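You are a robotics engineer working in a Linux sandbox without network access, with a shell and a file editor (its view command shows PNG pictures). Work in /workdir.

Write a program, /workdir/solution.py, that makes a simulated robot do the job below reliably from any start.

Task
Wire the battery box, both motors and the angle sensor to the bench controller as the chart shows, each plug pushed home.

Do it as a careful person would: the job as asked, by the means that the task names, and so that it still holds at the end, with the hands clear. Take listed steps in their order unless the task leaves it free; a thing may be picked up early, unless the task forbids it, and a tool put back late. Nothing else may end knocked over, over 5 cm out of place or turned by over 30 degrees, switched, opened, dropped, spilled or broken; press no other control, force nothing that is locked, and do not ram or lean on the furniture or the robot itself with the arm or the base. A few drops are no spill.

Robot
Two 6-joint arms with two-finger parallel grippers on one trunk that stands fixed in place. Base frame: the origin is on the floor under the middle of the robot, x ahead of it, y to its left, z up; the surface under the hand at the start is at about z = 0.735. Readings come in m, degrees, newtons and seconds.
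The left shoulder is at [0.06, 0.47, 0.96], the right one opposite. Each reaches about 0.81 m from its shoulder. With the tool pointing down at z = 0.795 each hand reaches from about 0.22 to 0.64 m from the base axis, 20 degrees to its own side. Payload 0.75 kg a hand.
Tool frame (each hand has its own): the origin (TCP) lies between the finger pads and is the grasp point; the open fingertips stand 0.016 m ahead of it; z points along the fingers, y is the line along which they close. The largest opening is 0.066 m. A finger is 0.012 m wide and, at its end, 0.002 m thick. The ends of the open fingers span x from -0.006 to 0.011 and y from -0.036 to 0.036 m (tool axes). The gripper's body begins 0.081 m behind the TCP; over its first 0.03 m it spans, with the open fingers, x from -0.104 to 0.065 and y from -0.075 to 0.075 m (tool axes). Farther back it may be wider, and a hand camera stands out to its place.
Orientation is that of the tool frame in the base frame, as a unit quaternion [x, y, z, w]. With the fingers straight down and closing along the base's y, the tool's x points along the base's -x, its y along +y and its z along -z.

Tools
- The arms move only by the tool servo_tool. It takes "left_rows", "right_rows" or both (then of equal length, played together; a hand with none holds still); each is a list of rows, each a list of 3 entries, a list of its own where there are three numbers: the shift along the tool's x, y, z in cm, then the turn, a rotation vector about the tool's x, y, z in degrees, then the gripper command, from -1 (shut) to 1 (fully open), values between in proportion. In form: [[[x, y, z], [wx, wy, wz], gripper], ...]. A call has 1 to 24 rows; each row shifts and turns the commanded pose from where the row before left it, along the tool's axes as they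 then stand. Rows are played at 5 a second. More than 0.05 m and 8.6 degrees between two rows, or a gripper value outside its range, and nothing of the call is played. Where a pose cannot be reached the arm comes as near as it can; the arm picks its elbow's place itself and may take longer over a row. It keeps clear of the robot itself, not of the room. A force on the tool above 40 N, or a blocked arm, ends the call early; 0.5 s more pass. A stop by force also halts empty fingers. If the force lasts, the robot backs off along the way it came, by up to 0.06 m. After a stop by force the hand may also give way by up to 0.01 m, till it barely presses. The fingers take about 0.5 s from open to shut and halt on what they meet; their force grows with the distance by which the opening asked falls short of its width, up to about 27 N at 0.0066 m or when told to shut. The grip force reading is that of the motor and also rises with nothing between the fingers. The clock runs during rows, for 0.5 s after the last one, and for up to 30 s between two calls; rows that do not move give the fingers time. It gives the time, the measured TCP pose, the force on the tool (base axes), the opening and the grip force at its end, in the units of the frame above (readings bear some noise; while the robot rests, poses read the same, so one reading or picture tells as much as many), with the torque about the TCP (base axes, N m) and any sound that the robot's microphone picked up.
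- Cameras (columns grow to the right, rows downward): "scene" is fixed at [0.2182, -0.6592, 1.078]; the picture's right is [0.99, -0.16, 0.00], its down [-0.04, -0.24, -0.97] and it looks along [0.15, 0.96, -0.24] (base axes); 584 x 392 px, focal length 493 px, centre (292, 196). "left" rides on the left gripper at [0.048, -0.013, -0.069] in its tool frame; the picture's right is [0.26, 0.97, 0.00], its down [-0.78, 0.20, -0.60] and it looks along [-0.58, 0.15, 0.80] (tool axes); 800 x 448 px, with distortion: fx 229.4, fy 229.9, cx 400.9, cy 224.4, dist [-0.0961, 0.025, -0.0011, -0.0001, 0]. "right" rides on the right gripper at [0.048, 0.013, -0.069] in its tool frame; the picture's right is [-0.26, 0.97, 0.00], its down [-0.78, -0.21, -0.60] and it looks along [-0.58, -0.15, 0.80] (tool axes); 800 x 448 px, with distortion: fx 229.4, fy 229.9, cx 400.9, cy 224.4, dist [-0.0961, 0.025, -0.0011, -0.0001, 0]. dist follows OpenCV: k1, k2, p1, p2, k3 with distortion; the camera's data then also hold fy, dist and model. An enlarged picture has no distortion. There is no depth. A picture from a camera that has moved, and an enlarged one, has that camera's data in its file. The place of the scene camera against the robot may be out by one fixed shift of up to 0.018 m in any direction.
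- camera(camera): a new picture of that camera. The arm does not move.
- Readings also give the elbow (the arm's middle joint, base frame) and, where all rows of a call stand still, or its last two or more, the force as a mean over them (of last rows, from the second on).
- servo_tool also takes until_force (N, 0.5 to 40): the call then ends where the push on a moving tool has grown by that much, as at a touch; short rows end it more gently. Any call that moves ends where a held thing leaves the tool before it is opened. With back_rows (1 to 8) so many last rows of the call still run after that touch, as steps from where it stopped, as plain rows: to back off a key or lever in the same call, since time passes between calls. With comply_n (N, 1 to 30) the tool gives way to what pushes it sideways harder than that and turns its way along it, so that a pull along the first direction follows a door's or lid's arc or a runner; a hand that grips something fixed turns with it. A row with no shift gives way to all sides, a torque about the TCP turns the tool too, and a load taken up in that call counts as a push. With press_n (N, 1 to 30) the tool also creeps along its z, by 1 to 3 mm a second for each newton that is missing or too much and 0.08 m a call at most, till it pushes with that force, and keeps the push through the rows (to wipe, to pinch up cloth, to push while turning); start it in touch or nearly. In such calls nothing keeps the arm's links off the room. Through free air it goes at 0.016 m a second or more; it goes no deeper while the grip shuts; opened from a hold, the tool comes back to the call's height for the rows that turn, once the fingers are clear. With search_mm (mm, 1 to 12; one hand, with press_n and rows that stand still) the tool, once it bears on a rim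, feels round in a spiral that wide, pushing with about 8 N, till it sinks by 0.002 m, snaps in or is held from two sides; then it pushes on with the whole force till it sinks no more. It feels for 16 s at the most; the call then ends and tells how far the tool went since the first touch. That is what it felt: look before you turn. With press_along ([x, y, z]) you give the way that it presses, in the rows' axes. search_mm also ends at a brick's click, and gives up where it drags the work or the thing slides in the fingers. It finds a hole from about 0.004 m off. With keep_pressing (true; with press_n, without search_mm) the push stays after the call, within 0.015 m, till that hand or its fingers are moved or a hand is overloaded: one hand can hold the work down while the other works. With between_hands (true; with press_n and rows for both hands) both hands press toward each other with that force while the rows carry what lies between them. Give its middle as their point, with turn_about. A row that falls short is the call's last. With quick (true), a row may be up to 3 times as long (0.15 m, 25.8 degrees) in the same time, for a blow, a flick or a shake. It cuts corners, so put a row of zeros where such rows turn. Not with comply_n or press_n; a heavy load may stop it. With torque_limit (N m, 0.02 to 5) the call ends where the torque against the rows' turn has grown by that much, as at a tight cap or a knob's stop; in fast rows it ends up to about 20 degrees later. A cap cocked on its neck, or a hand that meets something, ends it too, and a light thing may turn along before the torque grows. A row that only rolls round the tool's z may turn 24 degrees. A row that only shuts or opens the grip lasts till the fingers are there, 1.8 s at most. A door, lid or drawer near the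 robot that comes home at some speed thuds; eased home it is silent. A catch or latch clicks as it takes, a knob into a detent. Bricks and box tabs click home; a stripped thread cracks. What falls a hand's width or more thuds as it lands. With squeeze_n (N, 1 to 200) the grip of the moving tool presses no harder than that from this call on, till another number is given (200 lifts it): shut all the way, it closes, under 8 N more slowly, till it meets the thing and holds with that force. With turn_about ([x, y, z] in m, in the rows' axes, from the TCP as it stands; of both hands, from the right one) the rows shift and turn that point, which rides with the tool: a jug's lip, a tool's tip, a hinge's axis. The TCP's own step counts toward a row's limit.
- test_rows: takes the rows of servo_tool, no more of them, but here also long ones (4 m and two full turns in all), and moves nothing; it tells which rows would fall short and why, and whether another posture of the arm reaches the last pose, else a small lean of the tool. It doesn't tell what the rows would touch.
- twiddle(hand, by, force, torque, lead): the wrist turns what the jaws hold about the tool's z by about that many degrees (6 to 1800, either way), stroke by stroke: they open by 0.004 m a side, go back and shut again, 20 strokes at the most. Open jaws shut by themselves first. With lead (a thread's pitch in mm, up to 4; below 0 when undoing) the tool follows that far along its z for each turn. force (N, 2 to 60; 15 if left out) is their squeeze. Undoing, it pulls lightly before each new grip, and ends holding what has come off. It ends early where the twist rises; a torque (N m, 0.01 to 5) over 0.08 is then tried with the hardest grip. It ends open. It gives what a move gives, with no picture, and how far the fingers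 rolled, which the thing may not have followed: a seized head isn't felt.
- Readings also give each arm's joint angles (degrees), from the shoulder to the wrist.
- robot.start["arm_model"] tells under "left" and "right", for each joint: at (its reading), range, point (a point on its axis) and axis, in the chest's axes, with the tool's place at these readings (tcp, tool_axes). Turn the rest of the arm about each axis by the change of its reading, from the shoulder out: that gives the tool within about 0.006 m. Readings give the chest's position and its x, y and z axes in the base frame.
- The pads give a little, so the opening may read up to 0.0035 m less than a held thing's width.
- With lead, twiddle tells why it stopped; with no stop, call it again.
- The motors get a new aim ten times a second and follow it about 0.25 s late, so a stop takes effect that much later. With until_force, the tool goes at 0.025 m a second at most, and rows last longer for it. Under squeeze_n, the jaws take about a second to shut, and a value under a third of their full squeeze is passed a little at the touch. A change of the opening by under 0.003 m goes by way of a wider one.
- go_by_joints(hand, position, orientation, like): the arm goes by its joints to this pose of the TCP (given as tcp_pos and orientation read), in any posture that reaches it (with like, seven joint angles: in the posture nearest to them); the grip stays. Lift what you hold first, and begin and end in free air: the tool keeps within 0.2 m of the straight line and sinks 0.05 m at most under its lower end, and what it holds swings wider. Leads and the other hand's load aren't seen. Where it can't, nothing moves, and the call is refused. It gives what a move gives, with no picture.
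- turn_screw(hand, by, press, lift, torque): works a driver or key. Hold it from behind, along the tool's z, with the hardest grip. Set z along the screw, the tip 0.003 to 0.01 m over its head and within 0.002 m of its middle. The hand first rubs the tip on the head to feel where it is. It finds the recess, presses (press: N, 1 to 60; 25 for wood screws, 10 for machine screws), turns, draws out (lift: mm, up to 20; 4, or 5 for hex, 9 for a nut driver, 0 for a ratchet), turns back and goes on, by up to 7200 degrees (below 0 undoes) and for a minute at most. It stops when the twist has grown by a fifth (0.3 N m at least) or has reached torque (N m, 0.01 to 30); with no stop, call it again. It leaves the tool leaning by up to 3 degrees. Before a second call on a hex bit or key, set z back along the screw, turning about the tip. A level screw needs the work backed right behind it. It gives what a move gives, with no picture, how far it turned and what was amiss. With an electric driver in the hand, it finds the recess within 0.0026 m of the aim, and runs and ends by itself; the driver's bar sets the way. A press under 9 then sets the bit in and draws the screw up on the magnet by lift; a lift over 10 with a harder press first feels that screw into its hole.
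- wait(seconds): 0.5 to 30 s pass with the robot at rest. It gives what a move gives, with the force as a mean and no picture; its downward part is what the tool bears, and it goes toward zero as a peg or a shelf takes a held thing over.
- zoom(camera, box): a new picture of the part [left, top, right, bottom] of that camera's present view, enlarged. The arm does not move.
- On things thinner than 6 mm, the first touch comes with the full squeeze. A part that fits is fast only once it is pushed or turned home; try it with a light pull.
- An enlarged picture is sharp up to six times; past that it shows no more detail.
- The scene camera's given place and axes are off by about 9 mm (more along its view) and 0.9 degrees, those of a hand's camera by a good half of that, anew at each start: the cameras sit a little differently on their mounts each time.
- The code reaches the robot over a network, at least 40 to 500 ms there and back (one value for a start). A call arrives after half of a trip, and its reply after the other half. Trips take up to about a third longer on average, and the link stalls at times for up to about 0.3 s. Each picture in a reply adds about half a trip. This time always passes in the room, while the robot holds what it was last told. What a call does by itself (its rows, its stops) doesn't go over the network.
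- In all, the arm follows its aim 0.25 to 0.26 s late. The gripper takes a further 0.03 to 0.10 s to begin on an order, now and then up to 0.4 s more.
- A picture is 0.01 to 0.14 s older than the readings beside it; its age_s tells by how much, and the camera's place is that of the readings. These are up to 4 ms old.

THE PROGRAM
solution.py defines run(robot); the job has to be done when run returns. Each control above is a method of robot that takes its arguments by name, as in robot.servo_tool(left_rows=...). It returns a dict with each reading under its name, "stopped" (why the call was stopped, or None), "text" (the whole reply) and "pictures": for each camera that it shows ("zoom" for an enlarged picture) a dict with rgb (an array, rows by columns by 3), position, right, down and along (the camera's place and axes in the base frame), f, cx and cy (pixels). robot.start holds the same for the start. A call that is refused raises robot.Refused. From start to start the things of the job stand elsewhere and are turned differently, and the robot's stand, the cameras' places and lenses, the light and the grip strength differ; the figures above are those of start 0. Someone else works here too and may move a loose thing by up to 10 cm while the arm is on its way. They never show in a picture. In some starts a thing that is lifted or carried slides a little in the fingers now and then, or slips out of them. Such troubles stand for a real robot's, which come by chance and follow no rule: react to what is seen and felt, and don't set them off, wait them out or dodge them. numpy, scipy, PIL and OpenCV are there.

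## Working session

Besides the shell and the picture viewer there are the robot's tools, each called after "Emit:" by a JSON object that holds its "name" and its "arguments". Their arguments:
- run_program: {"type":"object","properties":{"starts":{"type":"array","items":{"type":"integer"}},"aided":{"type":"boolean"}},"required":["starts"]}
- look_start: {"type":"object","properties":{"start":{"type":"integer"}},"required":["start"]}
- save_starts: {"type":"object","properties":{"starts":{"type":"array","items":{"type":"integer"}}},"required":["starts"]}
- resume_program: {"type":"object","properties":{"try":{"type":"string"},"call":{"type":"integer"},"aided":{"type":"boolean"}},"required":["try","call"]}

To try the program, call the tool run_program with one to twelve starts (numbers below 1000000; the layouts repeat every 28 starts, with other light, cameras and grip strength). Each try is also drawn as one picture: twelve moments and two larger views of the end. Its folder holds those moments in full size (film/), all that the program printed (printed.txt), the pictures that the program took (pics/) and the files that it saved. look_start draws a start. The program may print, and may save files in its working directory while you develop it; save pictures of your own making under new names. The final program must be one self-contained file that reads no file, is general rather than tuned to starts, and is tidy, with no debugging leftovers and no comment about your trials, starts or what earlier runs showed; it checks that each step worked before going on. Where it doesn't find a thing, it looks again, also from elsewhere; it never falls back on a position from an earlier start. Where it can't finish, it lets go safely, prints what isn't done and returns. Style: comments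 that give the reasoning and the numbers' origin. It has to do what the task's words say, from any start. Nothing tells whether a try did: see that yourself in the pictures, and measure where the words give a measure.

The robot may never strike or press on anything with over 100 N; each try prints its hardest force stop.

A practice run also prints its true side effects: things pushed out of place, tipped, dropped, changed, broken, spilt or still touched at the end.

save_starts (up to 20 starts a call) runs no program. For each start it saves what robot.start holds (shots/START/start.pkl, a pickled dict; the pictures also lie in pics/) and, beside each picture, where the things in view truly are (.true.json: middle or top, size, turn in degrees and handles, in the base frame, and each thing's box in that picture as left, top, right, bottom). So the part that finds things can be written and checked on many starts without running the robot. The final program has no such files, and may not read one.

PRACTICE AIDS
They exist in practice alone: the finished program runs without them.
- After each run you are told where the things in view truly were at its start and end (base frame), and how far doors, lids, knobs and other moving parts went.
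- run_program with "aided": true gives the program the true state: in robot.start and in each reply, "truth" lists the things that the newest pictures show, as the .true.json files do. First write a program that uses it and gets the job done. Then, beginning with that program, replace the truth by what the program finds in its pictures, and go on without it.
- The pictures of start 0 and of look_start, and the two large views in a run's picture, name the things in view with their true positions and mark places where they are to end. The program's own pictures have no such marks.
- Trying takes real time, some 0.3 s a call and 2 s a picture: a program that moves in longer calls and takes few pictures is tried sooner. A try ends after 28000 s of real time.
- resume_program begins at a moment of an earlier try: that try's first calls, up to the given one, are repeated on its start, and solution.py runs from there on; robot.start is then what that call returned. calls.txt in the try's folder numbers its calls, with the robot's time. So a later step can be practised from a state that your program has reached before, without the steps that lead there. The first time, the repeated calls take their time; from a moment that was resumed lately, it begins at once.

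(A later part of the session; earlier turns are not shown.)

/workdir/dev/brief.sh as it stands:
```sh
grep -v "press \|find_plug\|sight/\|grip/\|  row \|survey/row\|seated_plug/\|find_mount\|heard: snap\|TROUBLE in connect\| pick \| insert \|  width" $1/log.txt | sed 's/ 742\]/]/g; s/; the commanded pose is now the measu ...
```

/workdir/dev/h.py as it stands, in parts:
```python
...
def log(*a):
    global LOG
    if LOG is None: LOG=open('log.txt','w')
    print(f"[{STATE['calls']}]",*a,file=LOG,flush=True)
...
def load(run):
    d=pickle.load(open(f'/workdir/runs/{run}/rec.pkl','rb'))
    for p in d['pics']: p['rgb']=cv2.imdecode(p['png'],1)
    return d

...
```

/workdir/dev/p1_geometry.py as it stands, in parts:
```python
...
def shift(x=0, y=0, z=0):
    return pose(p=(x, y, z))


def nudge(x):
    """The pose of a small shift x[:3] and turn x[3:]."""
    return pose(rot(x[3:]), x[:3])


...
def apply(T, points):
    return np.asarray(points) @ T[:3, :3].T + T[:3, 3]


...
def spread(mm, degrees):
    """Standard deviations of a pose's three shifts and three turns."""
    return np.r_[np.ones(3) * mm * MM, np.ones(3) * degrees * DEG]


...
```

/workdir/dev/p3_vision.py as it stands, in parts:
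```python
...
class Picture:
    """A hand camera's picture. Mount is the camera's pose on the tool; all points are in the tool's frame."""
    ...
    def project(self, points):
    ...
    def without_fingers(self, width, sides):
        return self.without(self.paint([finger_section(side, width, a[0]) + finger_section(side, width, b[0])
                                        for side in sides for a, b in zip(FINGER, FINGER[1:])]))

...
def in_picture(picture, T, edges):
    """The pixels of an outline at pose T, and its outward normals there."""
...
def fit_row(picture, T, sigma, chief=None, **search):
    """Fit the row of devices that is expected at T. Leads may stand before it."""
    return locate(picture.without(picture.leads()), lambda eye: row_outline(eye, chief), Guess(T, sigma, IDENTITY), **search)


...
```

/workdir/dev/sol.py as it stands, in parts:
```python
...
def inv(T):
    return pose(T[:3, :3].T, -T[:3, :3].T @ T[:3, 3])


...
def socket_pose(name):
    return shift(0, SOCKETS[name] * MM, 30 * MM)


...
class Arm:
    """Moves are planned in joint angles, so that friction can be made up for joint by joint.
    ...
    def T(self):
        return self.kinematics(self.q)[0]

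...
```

View /workdir/view/m.jpg

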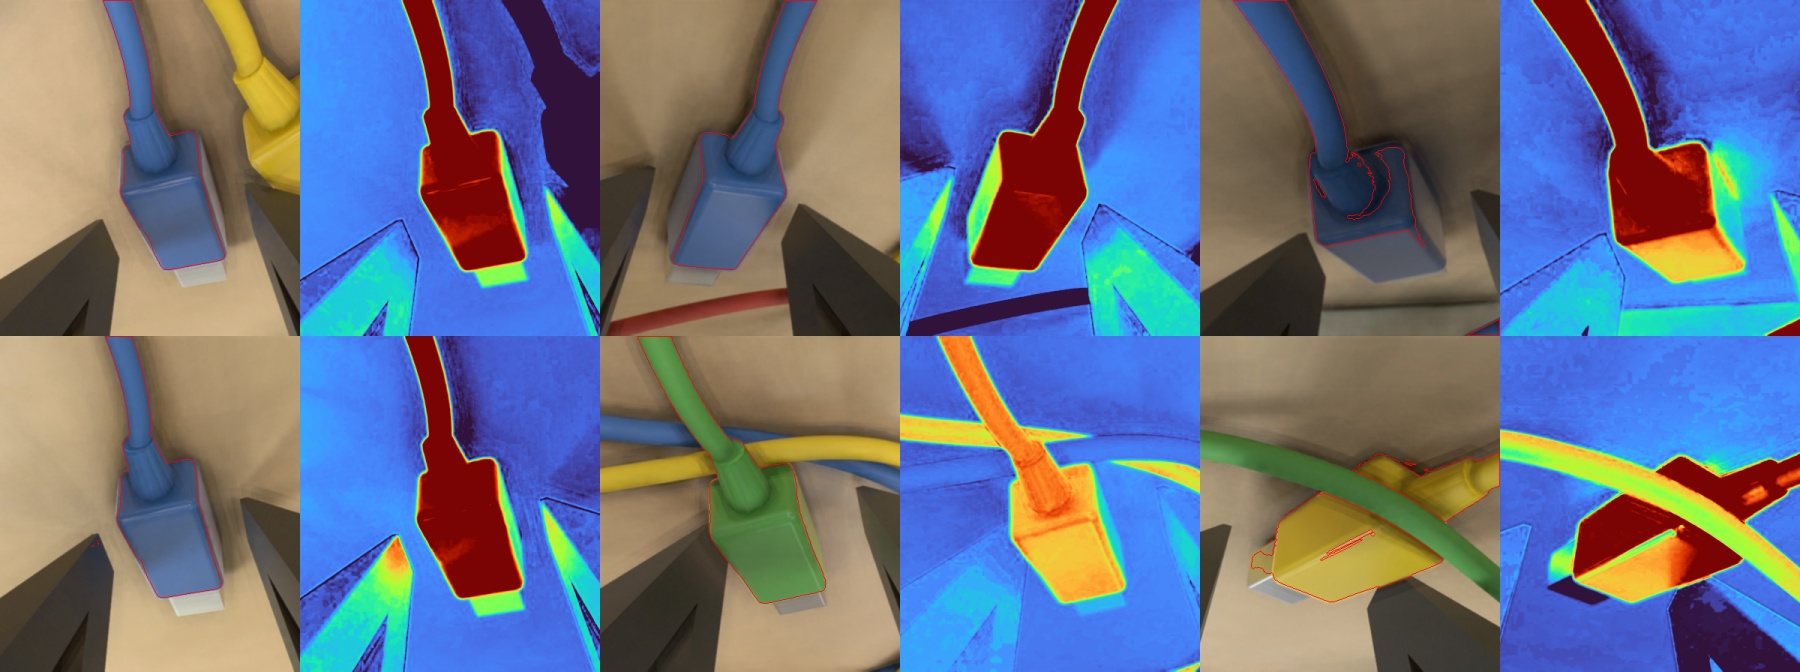

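```bash
cd /workdir/runs; grep -h "  width" 015_start*/log.txt | python3 -c "
import sys,re,numpy as np
np.set_printoptions(precision=1,suppress=True)
L=[[float(x) for x in re.findall(r'-?\d+\.?\d*',l.split('width')[1])] for l in sys.stdin]
A=np.array(L); print(len(A)); 
for p in (1,10,50,90,97,100): print(p,np.percentile(A*np.r_[1000,[1]*9],p,axis=0))"; grep -c CAGED 015_start*/log.txt | tr '\n' ' '; grep -c "heard: pop" 015_start*/log.txt | tr '\n' ' '; sh ../dev/brief.sh 015_start10 190 | sed -n '3,42p' | grep -v pushed
```

```text
178
1 [14.5 -2.6  0.  -5.8  0.  -0.4  0.  -5.6 -8.2 -1.2]
10 [14.7 -0.8  0.  -0.8  0.  -0.2  0.  -4.  -4.8 -0.3]
50 [15.  -0.   0.   0.1  0.  -0.   0.   0.3 -0.8  0.9]
90 [15.2  0.8  0.   1.   0.   0.2  0.   3.4  4.4  2.9]
97 [15.4  2.   0.   1.7  0.   0.4  0.   4.8  5.9  4.7]
100 [15.6  2.9  0.   4.   0.   0.8  0.   6.9  8.9 21.3]
015_start1/log.txt:0 015_start10/log.txt:3 015_start11/log.txt:2 015_start12/log.txt:0 015_start2/log.txt:2 015_start3/log.txt:0 015_start4/log.txt:0 015_start5/log.txt:0 015_start6/log.txt:0 015_start7/log.txt:1 015_start8/log.txt:1 015_start9/log.txt:1 015_start1/log.txt:0 015_start10/log.txt:2 015_start11/log.txt:1 015_start12/log.txt:0 015_start2/log.txt:3 015_start3/log.txt:1 015_start4/log.txt:0 015_start5/log.txt:1 015_start6/log.txt:2 015_start7/log.txt:1 015_start8/log.txt:1 015_start9/log.txt:1 [18] survey -> red[[343 176]@-29, [416 261]@-28] yellow[[432 -62]@1, [429  40]@1] blue[[438 110]@3, [431 214]@4] green[[ 395 -207 ]@23, [ 352 -110 ]@23] cpu 12
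[18] connect [416 261]@-28 battery box
[61] survey -> red[[358 173]@-59] yellow[[439 -65]@-0, [437  37]@-0] blue[[448 106]@2, [443 211]@3] green[[ 398 -208 ]@22, [ 358 -110 ]@21] cpu 31
[61] connect [358 173]@-59 PWR
[107] survey -> yellow[[439 -66]@-0, [438  35]@0] blue[[449 104]@2, [444 208]@2] green[[ 398 -209 ]@22, [ 357 -112 ]@22] cpu 48
[107] connect [ 398 -209 ]@22 angle sensor
[144] survey -> yellow[[441 -65]@0, [441  38]@0] blue[[452 106]@3, [447 211]@3] green[[370 -93]@53] cpu 63
[144] connect [370 -93]@53 2
[154] lay_down right [435 -13]@30
[168] survey -> yellow[[442 -63]@-0, [441  38]@0] blue[[452 106]@2, [447 211]@3] green[[429 -11]@42] cpu 145
[168] connect [447 211]@3 A
[203] survey -> yellow[[442 -64]@-0, [441  37]@0] blue[[455  99]@34] green[[428 -13]@42] cpu 158
[203] connect [441  37]@0 winch motor
[240] survey -> yellow[[435 -53]@-70] blue[[454 100]@34] green[[434   5]@56] cpu 172
[240] connect [454 100]@34 catch motor
[246] TROUBLE in grip the blue plug is not seen between the fingers
[260] survey -> yellow[[432 -55]@-73] blue[[454 101]@34] green[[438   1]@54] cpu 180
[260] connect [432 -55]@-73 B
[296] survey -> blue[[455  99]@34] cpu 191
[296] connect [455  99]@34 catch motor
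[304] TROUBLE in grip the blue plug is not seen between the fingers
[317] survey -> blue[[455  98]@29] green[[442  81]@75] cpu 198
[317] connect [442  81]@75 2
[332] survey -> blue[[458 113]@31] cpu 205
[332] connect [458 113]@31 catch motor
[338] TROUBLE in grip the blue plug is not seen between the fingers
[350] survey -> blue[[467  93]@-152] green[[443  61]@71] cpu 246
[350] connect [443  61]@71 2
[394] survey -> blue[[473  92]@25] cpu 260
[394] connect [473  92]@25 catch motor
[406]   CAGED
[406] lay_down left [362  12]@-30
[408]    ! stopped in row 6 (left hand): the arm was blocked ['heard: pop, pop', 'stopped in row 6 (left hand): the arm was blocked']
```

```bash
cd /workdir/runs; grep "^\[96\]\|^\[95\]\|^\[97\]" 015_start9/log.txt | cut -c1-200; cd ../dev; cat > t14.py <<'E'
import h,sys,pickle
from h import *
class R: pass
r=R(); r.start=pickle.load(open('/workdir/shots/0/start.pkl','rb')); a=Arm(r,'left')
print(a.model_points*1000); print(apply(inv(a.model_tool),a.model_points)[3:]*1000)
def doubt(picture, fit, point):
    edges = fit.edges[fit.good]
    pixels, normals = in_picture(picture, fit.T, edges)
    pivot = fit.T @ shift(*point)
    J = np.array([((picture.project(apply(pivot @ nudge(1e-6*e) @ inv(pivot) @ fit.T, edges[:, :3])) - pixels) * normals).sum(1)/1e-6 for e in np.eye(6)]).T
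    return np.sqrt(np.diag(np.linalg.inv(J.T@J+np.diag(spread(10,3)**-2.)))[:3])
import re
for run in ('015_start4','015_start12','015_start7'):
    d=load(run); P={p['call']:p for p in d['pics']}; n=0
    for l in open(f'/workdir/runs/{run}/log.txt'):
        m=re.match(r'\[(\d+)\] insert \w+ (.*)',l)
        if m: sock=m[2].strip()
        m=re.match(r'\[(\d+)\]   sight/row: (\S+)',l)
        if m and n<22 and (run!='015_start4' or int(m[1])>190):
            n+=1; p=P[int(m[1])]; pic=Picture(p,p['mount']).without_fingers(p['width'],(-1,1))
            f=fit_row(pic,inv(p['T'])@d['row'],spread(6,2.5),sock)
            rim = np.linalg.norm(f.edges[:, :3] - socket_pose(sock)[:3, 3], axis=1) < 0.01
            print(run[4:],m[1],sock[:5],'f',int(p['f']),f.count,len(f.good),'rim',f.good[rim].sum(),(doubt(pic,f,socket_pose(sock)[:3,3])*1e4).round().astype(int),end=' | ' if n%2 else '\n')
    print()
E
python3 t14.py
```

```text
[95]   find_plug/plug: 121/148 change [-1.3  0.5 -3.7 -1.1  1.2 -1.9]
[95] survey -> red[[420 262 742]@-6, [434 367 742]@-7] yellow[[ 346 -122  742]@-27, [395 -27 742]@-26] blue[[367  24 742]@16, [343 128 742]@13] cpu 46
[95] connect [ 346 -122  742]@-27 B
[95] pick left yellow [ 346 -122  742]@-27 0.698
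[[  60.   470.   911.9]
 [  60.   470.   959.9]
 [ 102.6  436.2 1260.9]
 [ 259.   311.9 1270.8]
 [ 337.2  249.8 1275.7]
 [ 335.5  251.1 1171. ]]
[[  78.2   61.9 -192.8]
 [  -0.     0.  -199.7]
 [  -0.    -0.   -95. ]]
start4 200 A f 419 64 65 rim 0 [4 2 3] | start4 202 A f 421 40 51 rim 3 [11  5 11]
start4 204 A f 424 75 78 rim 0 [3 2 2] | start4 239 PWR f 384 86 89 rim 0 [2 2 2]
start4 241 PWR f 391 51 58 rim 3 [4 5 3] | start4 243 PWR f 388 93 93 rim 0 [4 2 4]
start4 276 batte f 424 32 33 rim 0 [10  6  6] | start4 278 batte f 413 32 40 rim 4 [7 4 5]
start4 280 batte f 419 32 34 rim 0 [4 4 4] | start4 312 PWR f 423 84 86 rim 0 [3 1 2]
start4 314 PWR f 419 56 61 rim 0 [3 4 4] | start4 316 PWR f 415 100 107 rim 0 [3 1 3]
start4 343 batte f 425 31 32 rim 0 [11  6  6] | start4 345 batte f 417 29 30 rim 1 [10  4  8]
start4 347 batte f 414 33 35 rim 0 [4 4 4] | start4 379 A f 436 93 98 rim 18 [3 1 2]
start4 381 A f 438 41 46 rim 4 [5 9 4] | start4 383 A f 434 87 93 rim 0 [2 2 2]
start4 448 A f 436 78 83 rim 0 [4 2 3] | start4 450 A f 444 40 47 rim 1 [15  7 14]
start4 452 A f 428 88 95 rim 0 [3 1 2] | start4 486 batte f 394 32 38 rim 0 [4 5 4]

start12 31 2 f 469 93 94 rim 41 [5 1 2] | start12 33 2 f 629 102 125 rim 57 [2 1 1]
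start12 41 2 f 621 118 123 rim 76 [2 1 1] | start12 49 2 f 636 106 124 rim 63 [2 1 1]
start12 57 2 f 648 101 108 rim 47 [1 1 1] | start12 64 2 f 616 123 124 rim 76 [2 1 1]
start12 101 angle f 435 95 98 rim 76 [6 1 4] | start12 103 angle f 569 95 95 rim 76 [4 1 3]
start12 139 PWR f 387 132 141 rim 61 [2 1 1] | start12 141 PWR f 528 94 94 rim 61 [4 1 3]
start12 177 batte f 401 98 106 rim 61 [5 1 3] | start12 179 batte f 542 80 82 rim 60 [8 1 5]
start12 217 winch f 444 147 155 rim 76 [3 1 1] | start12 219 winch f 607 102 102 rim 76 [2 1 1]
start12 273 B f 424 120 121 rim 76 [3 1 2] | start12 275 B f 567 121 123 rim 76 [2 0 1]
start12 283 B f 581 122 122 rim 76 [3 0 2] | start12 318 A f 408 124 133 rim 76 [3 1 2]
start12 320 A f 549 104 104 rim 76 [3 1 2] | start12 353 catch f 408 102 104 rim 76 [3 1 3]
start12 355 catch f 529 77 77 rim 76 [7 2 6] | 
start7 31 A f 406 72 156 rim 39 [5 2 4] | start7 33 A f 383 104 114 rim 76 [5 1 3]
start7 35 A f 538 75 76 rim 61 [24  8 19] | start7 42 A f 533 81 81 rim 68 [10  3  8]
start7 80 PWR f 400 119 128 rim 61 [3 1 2] | start7 82 PWR f 535 72 72 rim 61 [6 2 5]
start7 90 PWR f 561 74 74 rim 61 [12  3  9] | start7 98 PWR f 553 74 74 rim 61 [13  3  9]
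start7 135 batte f 411 106 106 rim 61 [3 1 2] | start7 137 batte f 562 76 78 rim 61 [9 2 5]
start7 175 2 f 378 106 109 rim 76 [4 1 3] | start7 177 2 f 507 86 86 rim 76 [4 1 3]
start7 184 2 f 504 88 88 rim 76 [4 1 3] | start7 218 angle f 401 102 106 rim 76 [5 1 3]
start7 220 angle f 529 97 97 rim 76 [4 1 3] | start7 254 B f 453 107 111 rim 52 [3 1 2]
start7 256 B f 633 90 120 rim 53 [2 0 1] | start7 264 B f 643 89 92 rim 47 [2 1 0]
start7 299 catch f 418 109 109 rim 76 [4 1 2] | start7 301 catch f 535 100 103 rim 76 [2 0 1]
start7 366 catch f 414 101 101 rim 76 [6 1 3] | start7 368 catch f 542 100 101 rim 76 [2 0 1]
```

```bash
cd /workdir/dev; ls; wc -l p*.py; cat p1_geometry.py p2_models.py
```

```text
__pycache__
ba0.py
brief.sh
build.sh
cal.py
cal_all.py
cal_fing.py
cal_plug.py
cal_row.py
cal_row2.py
exp1.py
exp2.py
exp3.py
exp4.py
h.py
joint_err.pkl
kin.py
montage.py
old
p1_geometry.py
p2_models.py
p3_vision.py
p4_arm.py
p5_job.py
plot.py
sol.py
t1.py
t10.py
t11.py
t12.py
t13.py
t14.py
t2.py
t3.py
t4.py
t5.py
t6.py
t7.py
t8.py
t9.py
top.py
vis.py
   99 p1_geometry.py
  115 p2_models.py
  243 p3_vision.py
  174 p4_arm.py
  493 p5_job.py
   14 plot.py
 1138 total
"""Wire the battery box, both motors and the angle sensor to the bench controller.

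The arms are soft and their readings are some millimetres and degrees out, while a socket leaves
half a millimetre of play. So all fine work goes by the hand cameras: outline models of the fingers,
a plug and the row of devices are fitted to the pictures, in the frame of the tool.
"""
import copy
import itertools
from dataclasses import dataclass

import cv2
import numpy as np
from scipy.ndimage import gaussian_filter1d
from scipy.optimize import least_squares
from scipy.spatial.transform import Rotation

MM = 0.001
DEG = np.pi / 180
TABLE = 0.735

# The four lines of the wiring chart: a lead's colour and the two sockets that it joins.
WIRING = {'red': ('battery box', 'PWR'), 'yellow': ('winch motor', 'B'),
          'blue': ('catch motor', 'A'), 'green': ('angle sensor', '2')}
COLOUR_OF = {socket: colour for colour, sockets in WIRING.items() for socket in sockets}

IDENTITY = np.eye(4)


class Trouble(Exception):
    """A step did not work; the text says what was seen or felt."""


# ---------------------------------------------------------------- poses (4 x 4 matrices)

def pose(R=None, p=(0, 0, 0)):
    T = np.eye(4)
    if R is not None:
        T[:3, :3] = R
    T[:3, 3] = p
    return T


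def rot(vector):
    return cv2.Rodrigues(np.asarray(vector, float))[0]


def rotvec(R):
    return Rotation.from_matrix(R).as_rotvec()


def shift(x=0, y=0, z=0):
    return pose(p=(x, y, z))


def nudge(x):
    """The pose of a small shift x[:3] and turn x[3:]."""
    return pose(rot(x[3:]), x[:3])


def inv(T):
    return pose(T[:3, :3].T, -T[:3, :3].T @ T[:3, 3])


def gap(A, B):
    """Shift and turn that lead from pose A to pose B, in the axes that both are given in."""
    return np.r_[B[:3, 3] - A[:3, 3], rotvec(B[:3, :3] @ A[:3, :3].T)]


def apply(T, points):
    return np.asarray(points) @ T[:3, :3].T + T[:3, 3]


def unit(v):
    return v / (np.linalg.norm(v, axis=-1, keepdims=True) + 1e-12)


def spread(mm, degrees):
    """Standard deviations of a pose's three shifts and three turns."""
    return np.r_[np.ones(3) * mm * MM, np.ones(3) * degrees * DEG]


def corners(T, half):
    return apply(T, np.array([(a, b, c) for a in (-1, 1) for b in (-1, 1) for c in (-1, 1)]) * half)


def flat(p, heading):
    """A level pose at p whose x axis has that heading."""
    return pose(rot([0, 0, heading]), p)


def heading_of(T):
    return np.arctan2(T[1, 0], T[0, 0])


def leaning(tilt):
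    """Tool axes with the fingers down, closing along y, and their tips swung forward by tilt."""
    return rot([0, -tilt, 0]) @ np.diag([-1.0, 1.0, -1.0])


# ---------------------------------------------------------------- shapes, as measured in enlarged pictures

# An outline is an array with one row for each edge point: place (3), tangent (3), outward normal (3), kind.
STEP, DARK = 0, 1  # any change of colour; dark inside and light outside

# The devices are screwed down in one row. Its frame: origin on the table under the middle of the
# controller's front, x into the devices, y to the left. Each device: middle y, width, depth, height (mm).
DEVICES = [(271, 75, 65, 50), (170.2, 65.3, 50, 50), (0, 215.2, 70, 58), (-170.2, 65.3, 50, 50), (-270.7, 60, 50, 50)]
SOCKETS = {'battery box': 271, 'winch motor': 170.2, 'PWR': 85, 'A': 51, 'B': 17, 'C': -17, '1': -51, '2': -85,
           'catch motor': -170.2, 'angle sensor': -270.7}
ROUND = ('battery box', 'PWR')  # 6.4 mm across; the others are 13 x 9 mm

# A plug's frame: origin in the middle of its body, x toward its nose.
BODY = np.array([14, 8, 7]) * MM  # half sizes
NOSE = {'red': 10 * MM, 'yellow': 13 * MM, 'blue': 13 * MM, 'green': 13 * MM}

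# Middle hue, half width of the hue range and least saturation; the table's wood has hue 28 to 43 and
# a saturation under 0.52. Purple is the angle sensor's housing.
HUES = {'red': (5, 13, 0.48), 'yellow': (46, 11, 0.57), 'green': (100, 30, 0.33), 'blue': (220, 16, 0.33),
        'purple': (335, 22, 0.33)}

# Sections through a finger (mm): distance from its tip, tool x of the side that faces the camera, thickness.
FINGER = [(0, 6, 1.5), (40, 14.5, 20.3), (53, 19.5, 22), (64, 26.5, 24.5), (71, 24.5, 27), (80, 20, 33)]


def segment(a, b, outward, kind, spacing):
    a, b = np.asarray(a, float), np.asarray(b, float)
    n = max(1, round(np.linalg.norm(b - a) / spacing))
    points = a + (b - a) * ((np.arange(n) + 0.5) / n)[:, None]
    return np.c_[points, np.tile(np.r_[unit(b - a), outward, kind], (n, 1))]


def box_outline(lo, hi, radius, eye, spacing):
    """The silhouette of a box with rounded edges as seen from eye."""
    parts = []
    for k in range(3):
        ij = [(k + 1) % 3, (k + 2) % 3]
        for sign in np.array([(-1, -1), (-1, 1), (1, -1), (1, 1)]):
            corner = np.where(sign > 0, hi[ij], lo[ij])
            if ((eye[ij] - corner) * sign > 0).sum() != 1:
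                continue
            # One of this edge's two faces is seen: the line of sight grazes its rounding.
            axis = corner - sign * radius
            sight = eye[ij] - axis
            sine, sight = radius / np.hypot(*sight), unit(sight)
            across = np.array([-sight[1], sight[0]])
            normal = sight * sine + across * np.sign(across @ sign) * np.sqrt(1 - sine ** 2)
            a, b, outward = np.zeros((3, 3))
            a[ij] = b[ij] = axis + radius * normal
            outward[ij] = normal
            a[k], b[k] = lo[k] + radius + MM / 2, hi[k] - radius - MM / 2
            parts.append(segment(a, b, outward, STEP, spacing))
    return np.vstack(parts)


def socket_pose(name):
    return shift(0, SOCKETS[name] * MM, 30 * MM)


def seat_pose(name):
    """The pose of a plug that is home: its body lies against the device's front."""
    return socket_pose(name) @ shift(-BODY[0])


def socket_outline(name, spacing):
    middle = socket_pose(name)[:3, 3] - [0.2 * MM, 0, 0]
    if name in ROUND:
        angle = np.arange(0, 2 * np.pi, spacing / (4.8 * MM))
        outward = np.c_[0 * angle, np.cos(angle), np.sin(angle)]
        return np.c_[middle + 3.2 * MM * outward, np.cross([1, 0, 0], outward), outward, 0 * angle + DARK]
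    y, z = np.eye(3)[1:] * MM
    return np.vstack([segment(middle + s * a - b, middle + s * a + b, unit(s * a), DARK, spacing)
                      for s in (-1, 1) for a, b in ((6.5 * y, 3.7 * z), (4.5 * z, 5.7 * y))])


def row_outline(eye, chief=None):
    """The devices' fronts and tops and their sockets; the chief socket gets three times the points."""
    boxes = np.vstack([box_outline(np.array([0, y - w / 2, 0]) * MM, np.array([d, y + w / 2, h]) * MM, 3.5 * MM, eye, 4 * MM)
                       for y, w, d, h in DEVICES])
    boxes = boxes[(boxes[:, 0] < 5 * MM) | (boxes[:, 2] > 45 * MM)]
    return np.vstack([boxes] + [socket_outline(name, (0.5 if name == chief else 1.5) * MM) for name in SOCKETS])


def plug_outline(eye):
    """A plug's body, and the cone behind it that takes up the cable."""
    x0, x1, r0, r1 = np.array([-23.5, -15, 2.95, 4.07]) * MM
    sight = unit(eye[1:])
    sine = np.clip((r0 + (r1 - r0) / (x1 - x0) * (eye[0] - x0)) / np.hypot(*eye[1:]), -0.99, 0.99)
    normals = [sight * sine + s * np.array([-sight[1], sight[0]]) * np.sqrt(1 - sine ** 2) for s in (-1, 1)]
    cone = [segment(np.r_[x0, r0 * n], np.r_[x1, r1 * n], np.r_[0, n], STEP, MM) for n in normals]
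    return np.vstack([box_outline(-BODY, BODY, 1.7 * MM, eye, 0.7 * MM)] + cone)


def finger_corner(side, width, up, near, outer):
    """A corner, in the tool's frame, of the finger's section that lies up (mm) from its tip."""
    ups, near_x, thickness = np.transpose(FINGER)
    x = np.interp(up, ups, near_x) if near else -4.1 - 0.34 * up
    y = 0.1 + (np.interp(up, ups, thickness) if outer else 0.09 * up)
    return np.array([x * MM, side * (width / 2 + y * MM), (16 - up) * MM])


def finger_section(side, width, up):
    return [finger_corner(side, width, up, near, outer) for near in (0, 1) for outer in (0, 1)]


def finger_outline(width):
    parts = []
    for side in (-1, 1):
        edges = [((1, 1, 1), (22, 1, 1), [1, side, 0], 2), ((1, 0, 0), (30, 0, 0), [-1, -side, 0], 2.5),
                 ((0, 0, 0), (0, 1, 0), [0, -side, 1], 1.2), ((0, 1, 0), (0, 1, 1), [1, 0, 1], 1)]
        parts += [segment(finger_corner(side, width, *a), finger_corner(side, width, *b), outward, DARK, spacing * MM)
                  for a, b, outward, spacing in edges]
    return np.vstack(parts)
```

```bash
cd /workdir/dev; cat p3_vision.py
```

```text
# ---------------------------------------------------------------- fitting outlines to pictures

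def camera_pose(data):
    axes = Rotation.from_matrix(np.c_[data['right'], data['down'], data['along']]).as_matrix()
    return pose(axes, data['position'])


class Picture:
    """A hand camera's picture. Mount is the camera's pose on the tool; all points are in the tool's frame."""

    def __init__(self, data, mount):
        self.rgb = cv2.GaussianBlur(data['rgb'].astype(np.float32), (0, 0), 0.8)
        self.hsv = np.moveaxis(cv2.cvtColor(self.rgb / 255, cv2.COLOR_RGB2HSV), 2, 0)
        self.size = np.array(self.rgb.shape[1::-1])
        self.f = np.array([data['f'], data.get('fy', data['f'])])
        self.centre = np.array([data['cx'], data['cy']]) - 0.5
        self.dist = data.get('dist')
        self.mount = mount
        self.hidden = np.zeros(self.rgb.shape[:2], np.uint8)

    def project(self, points):
        seen = apply(inv(self.mount), points)
        x = seen[..., :2] / np.maximum(seen[..., 2:], 0.005)
        if self.dist is not None:
            k1, k2, p1, p2, k3 = self.dist
            r2 = np.minimum((x ** 2).sum(-1, keepdims=True), 6.0)
            x = x * (1 + k1 * r2 + k2 * r2 ** 2 + k3 * r2 ** 3 + 2 * (x @ [p2, p1])[..., None]) + r2 * [p2, p1]
        return x * self.f + self.centre

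    def ray(self, pixel):
        x = (np.asarray(pixel, float) - self.centre) / self.f
        if self.dist is not None:
            x = cv2.undistortPoints(x.reshape(1, 1, 2), np.eye(3), np.array(self.dist))[0, 0]
        return self.mount[:3, :3] @ np.r_[x, 1]

    def sees(self, pixels, margin=4):
        cells = np.round(pixels).astype(int)
        inside = ((cells >= margin) & (cells < self.size - margin)).all(-1)
        cells = np.clip(cells, 0, self.size - 1)
        return inside & (self.hidden[cells[..., 1], cells[..., 0]] == 0)

    def paint(self, bodies):
        """A mask of convex bodies, each given by its corners."""
        mask = np.zeros_like(self.hidden)
        for points in bodies:
            cv2.fillConvexPoly(mask, cv2.convexHull(np.round(self.project(np.array(points)) * 4).astype(np.int32)), 1, shift=2)
        return mask

    def without(self, mask, margin=3):
        """The same picture with the mask's pixels left out of all fits."""
        other = copy.copy(self)
        other.hidden = self.hidden | cv2.dilate(mask.astype(np.uint8), np.ones((2 * margin + 1,) * 2))
        return other

    def without_fingers(self, width, sides):
        return self.without(self.paint([finger_section(side, width, a[0]) + finger_section(side, width, b[0])
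                                        for side in sides for a, b in zip(FINGER, FINGER[1:])]))

    def mask(self, colour):
        hue, saturation, value = self.hsv
        middle, half, least = HUES[colour]
        return ((np.abs((hue - middle + 180) % 360 - 180) < half) & (saturation > least) & (value > 0.14)).astype(np.float32)

    def leads(self, but=None):
        """A mask of the leads, without specks."""
        masks = [cv2.morphologyEx(self.mask(colour), cv2.MORPH_OPEN, np.ones((3, 3))) for colour in WIRING if colour != but]
        return np.max(masks, axis=0)


@dataclass
class Guess:
    T: np.ndarray  # where a thing is expected in the tool's frame
    sigma: np.ndarray  # how far that may be out, along and about the axes of the pivot
    pivot: np.ndarray

    def varied(self, x):
        return self.pivot @ nudge(x) @ inv(self.pivot) @ self.T

    def variation(self, T):
        return gap(np.eye(4), inv(self.pivot) @ T @ inv(self.T) @ self.pivot)


@dataclass
class Fit:
    T: np.ndarray  # the thing's pose in the tool's frame
    edges: np.ndarray  # the outline's points that were in view
    good: np.ndarray  # which of them lie on an edge of the picture
    score: float = -np.inf

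    @property
    def count(self):
        return self.good.sum()

    @property
    def share(self):
        return self.count / max(1, len(self.good))


def lookup(image, pixels):
    pixels = np.asarray(pixels, np.float32)
    return cv2.remap(image, pixels[..., 0], pixels[..., 1], cv2.INTER_LINEAR, borderMode=cv2.BORDER_REPLICATE)


def in_picture(picture, T, edges):
    """The pixels of an outline at pose T, and its outward normals there."""
    points = apply(T, edges[:, :3])
    pixels = picture.project(points)
    along, outward = (picture.project(points + 1e-4 * edges[:, k:k + 3] @ T[:3, :3].T) - pixels for k in (3, 6))
    normals = unit(along)[:, ::-1] * [1, -1]
    return pixels, normals * np.where((outward * normals).sum(1) < 0, -1, 1)[:, None]


def find_edges(picture, pixels, normals, kind, reach, mask):
    """How far along each normal the likeliest edge lies. With a mask, only the rim of that colour counts."""
    steps = np.arange(-reach - 3, reach + 3.01, 0.25)
    lines = pixels[:, None] + normals[:, None] * steps[:, None]
    slope = 4 * gaussian_filter1d(lookup(picture.rgb, lines), 2, axis=1, order=1)
    strength = np.where((kind == DARK)[:, None], np.maximum(slope.mean(2), 0), np.sqrt((slope ** 2).mean(2)))
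    if mask is not None:
        inside = lookup(mask, lines)
        strength = strength * (np.roll(inside, 12, 1) - np.roll(inside, -12, 1) > 0.5)
    # A slope of 1.2 grey levels a pixel lies just above the cameras' grain.
    peak = (strength >= np.roll(strength, 1, 1)) & (strength > np.roll(strength, -1, 1)) & (strength > 1.2)
    value = peak * (np.abs(steps) <= reach) * np.sqrt(strength) * np.exp(-0.5 * (steps / (0.6 * reach)) ** 2) * picture.sees(lines)
    return steps[value.argmax(1)], value.max(1) > 0


def solve(picture, edges, targets, normals, weight, T, guess, tolerance):
    """From T on, the pose near guess that lays the outline on the targets; far targets count less and less."""
    x, sigma = guess.variation(T), guess.sigma

    def misses(x):
        return ((picture.project(apply(guess.varied(x), edges[:, :3])) - targets) * normals).sum(1)

    for _ in range(5):
        miss = misses(x)
        J = np.array([(misses(x + 1e-6 * e) - miss) / 1e-6 for e in np.eye(6)]).T
        weighted = J.T * weight / (1 + (miss / tolerance) ** 2)
        x = x - np.linalg.solve(weighted @ J + np.diag(sigma ** -2.0), weighted @ miss + x / sigma ** 2)
    return guess.varied(x)


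def refine(picture, outline, T, guess, mask=None, reaches=(10, 6, 3, 2)):
    """Draw an outline onto the nearby edges, searching over ever fewer pixels."""
    for reach in reaches:
        edges = outline(apply(inv(T), picture.mount[:3, 3]))
        pixels, normals = in_picture(picture, T, edges)
        seen = picture.sees(pixels)
        edges, pixels, normals = edges[seen], pixels[seen], normals[seen]
        if len(edges) < 8:
            return Fit(guess.T, edges, np.zeros(len(edges), bool))
        distance, found = find_edges(picture, pixels, normals, edges[:, 9], reach, mask)
        targets = pixels + normals * distance[:, None]
        T = solve(picture, edges, targets, normals, found / reach, T, guess, reach / 3)
    good = found & (np.abs(((picture.project(apply(T, edges[:, :3])) - targets) * normals).sum(1)) < 1.2)
    surprise = ((guess.variation(T) / guess.sigma) ** 2).sum()
    return Fit(T, edges, good, good.sum() - 0.3 * len(good) - 0.5 * surprise)


def edge_directions(picture, mask, shrink):
    """A shrunk picture of the edges' directions, as cosine and sine of the double angle."""
    small = cv2.resize(picture.rgb if mask is None else 100 * mask, None, fx=1 / shrink, fy=1 / shrink, interpolation=cv2.INTER_AREA)
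    gx, gy = (np.atleast_3d(cv2.Sobel(small, cv2.CV_32F, dx, 1 - dx) / 8) for dx in (1, 0))
    free = cv2.resize(cv2.dilate(picture.hidden, np.ones((9, 9))), small.shape[1::-1], interpolation=cv2.INTER_NEAREST) == 0
    field = np.dstack([(gx * gx - gy * gy).mean(2), (2 * gx * gy).mean(2)]) * (free / ((gx * gx + gy * gy).mean(2) + 9))[..., None]
    return cv2.GaussianBlur(field.astype(np.float32), (0, 0), 1.0)


def locate(picture, outline, guess, mask=None, tries=32, shrink=4):
    """Find a thing: views of it from the guess's range are slid over the shrunk picture, and the best are refined."""
    fits = [refine(picture, outline, guess.T, guess, mask)]
    edges = outline(apply(inv(guess.T), picture.mount[:3, 3]))
    expected = in_picture(picture, guess.T, edges)[0]
    near = (np.abs(expected / picture.size - 0.5) < 0.65).all(1)
    if near.sum() < 8:
        return fits[0]
    edges, expected = edges[near], expected[near]
    poses = [guess.T] + [guess.varied(guess.sigma * x) for x in np.random.default_rng(0).normal(size=(tries, 6))]
    views = [in_picture(picture, T, edges) for T in poses]
    slides = np.array([np.median(pixels - expected, 0) for pixels, _ in views])
    span = int(min(2.5 * slides.std(0).max(), 250) / shrink) + 2
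    side = 2 * span + 1
    field = np.pad(edge_directions(picture, mask, shrink), ((side, side), (side, side), (0, 0)))
    matches = []
    for T, (pixels, normals), slide in zip(poses, views, slides):
        score = np.zeros((side, side), np.float32)
        for (u, v), (a, b) in zip(np.round((pixels - slide + 0.5) / shrink - 0.5).astype(int) + span + 1, normals):
            if 0 <= u <= field.shape[1] - side and 0 <= v <= field.shape[0] - side:
                score += field[v:v + side, u:u + side] @ np.float32([a * a - b * b, 2 * a * b])
        v, u = np.unravel_index(score.argmax(), score.shape)
        matches.append((score.max(), T, pixels - slide + shrink * (np.array([u, v]) - span), normals))
    for _, T, targets, normals in sorted(matches, key=lambda match: -match[0])[:tries // 6]:
        T = solve(picture, edges, targets, normals, np.full(len(edges), 0.05), T, guess, 1000)
        fits.append(refine(picture, outline, T, guess, mask))
    best = max(fits, key=lambda fit: fit.score)
    for reaches in ((24, 24, 16, 10, 6, 3, 2), (10, 10, 6, 3, 2), (4, 3, 2)):
        best = max(best, refine(picture, outline, best.T, guess, mask, reaches), key=lambda fit: fit.score)
    return best


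def thick_spots(picture, colour, tool, height, radius):
    """Where, on the level plane at that height, the colour is thicker than twice radius; the thickest first."""
    depth = cv2.distanceTransform(((picture.mask(colour) > 0) & (picture.hidden == 0)).astype(np.uint8), cv2.DIST_L2, 5)
    eye = apply(tool, picture.mount[:3, 3])
    spots = []
    for v, u in np.argwhere((depth >= 2) & (depth == cv2.dilate(depth, np.ones((5, 5))))):
        ray = tool[:3, :3] @ picture.ray((u, v))
        if ray[2] < -0.1:
            distance = (height - eye[2]) / ray[2]
            spots.append((depth[v, u] * distance / picture.f[0], eye + distance * ray))
    kept = []
    for thickness, place in sorted(spots, key=lambda spot: -spot[0]):
        if thickness > radius and all(np.linalg.norm(place - other) > 3 * radius + 8 * MM for other in kept):
            kept.append(place)
    return kept


def fit_plug(picture, colour, T, sigma):
    """Fit a plug that is expected at T. Other leads may lie across it."""
    return locate(picture.without(picture.leads(but=colour), 2), plug_outline, Guess(T, sigma, T), picture.mask(colour))


def fit_row(picture, T, sigma, chief=None, **search):
    """Fit the row of devices that is expected at T. Leads may stand before it."""
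    return locate(picture.without(picture.leads()), lambda eye: row_outline(eye, chief), Guess(T, sigma, IDENTITY), **search)


def find_plug(picture, colour, tool, spot):
    """Fit a plug that lies on the table at spot, whichever way it points."""
    mask = picture.mask(colour)
    free = (picture.hidden == 0) & (picture.leads(but=colour) == 0)
    tail = corners(shift(-22 * MM), np.array([9, 3, 3]) * MM)
    ahead = corners(shift(24 * MM), np.array([7, 6, 4]) * MM)
    rim = corners(np.eye(4), BODY + 4 * MM)

    def likeness(T):
        # The body and its cable have the colour; the nose and the table around do not.
        inner = picture.paint([corners(T, BODY), apply(T, tail)]) > 0
        outer = picture.paint([apply(T, ahead), apply(T, rim)]) > 0
        return ((2 * mask[inner & free] - 1).sum() - mask[outer & free & ~inner].sum()) / max(1, inner.sum())

    guesses = [inv(tool) @ flat(spot, heading) @ shift(x) for heading in np.arange(0, 360, 15) * DEG for x in (-5 * MM, 0, 5 * MM)]
    return fit_plug(picture, colour, max(guesses, key=likeness), spread(np.array([4, 4, 3]), np.array([3, 3, 7])))
```

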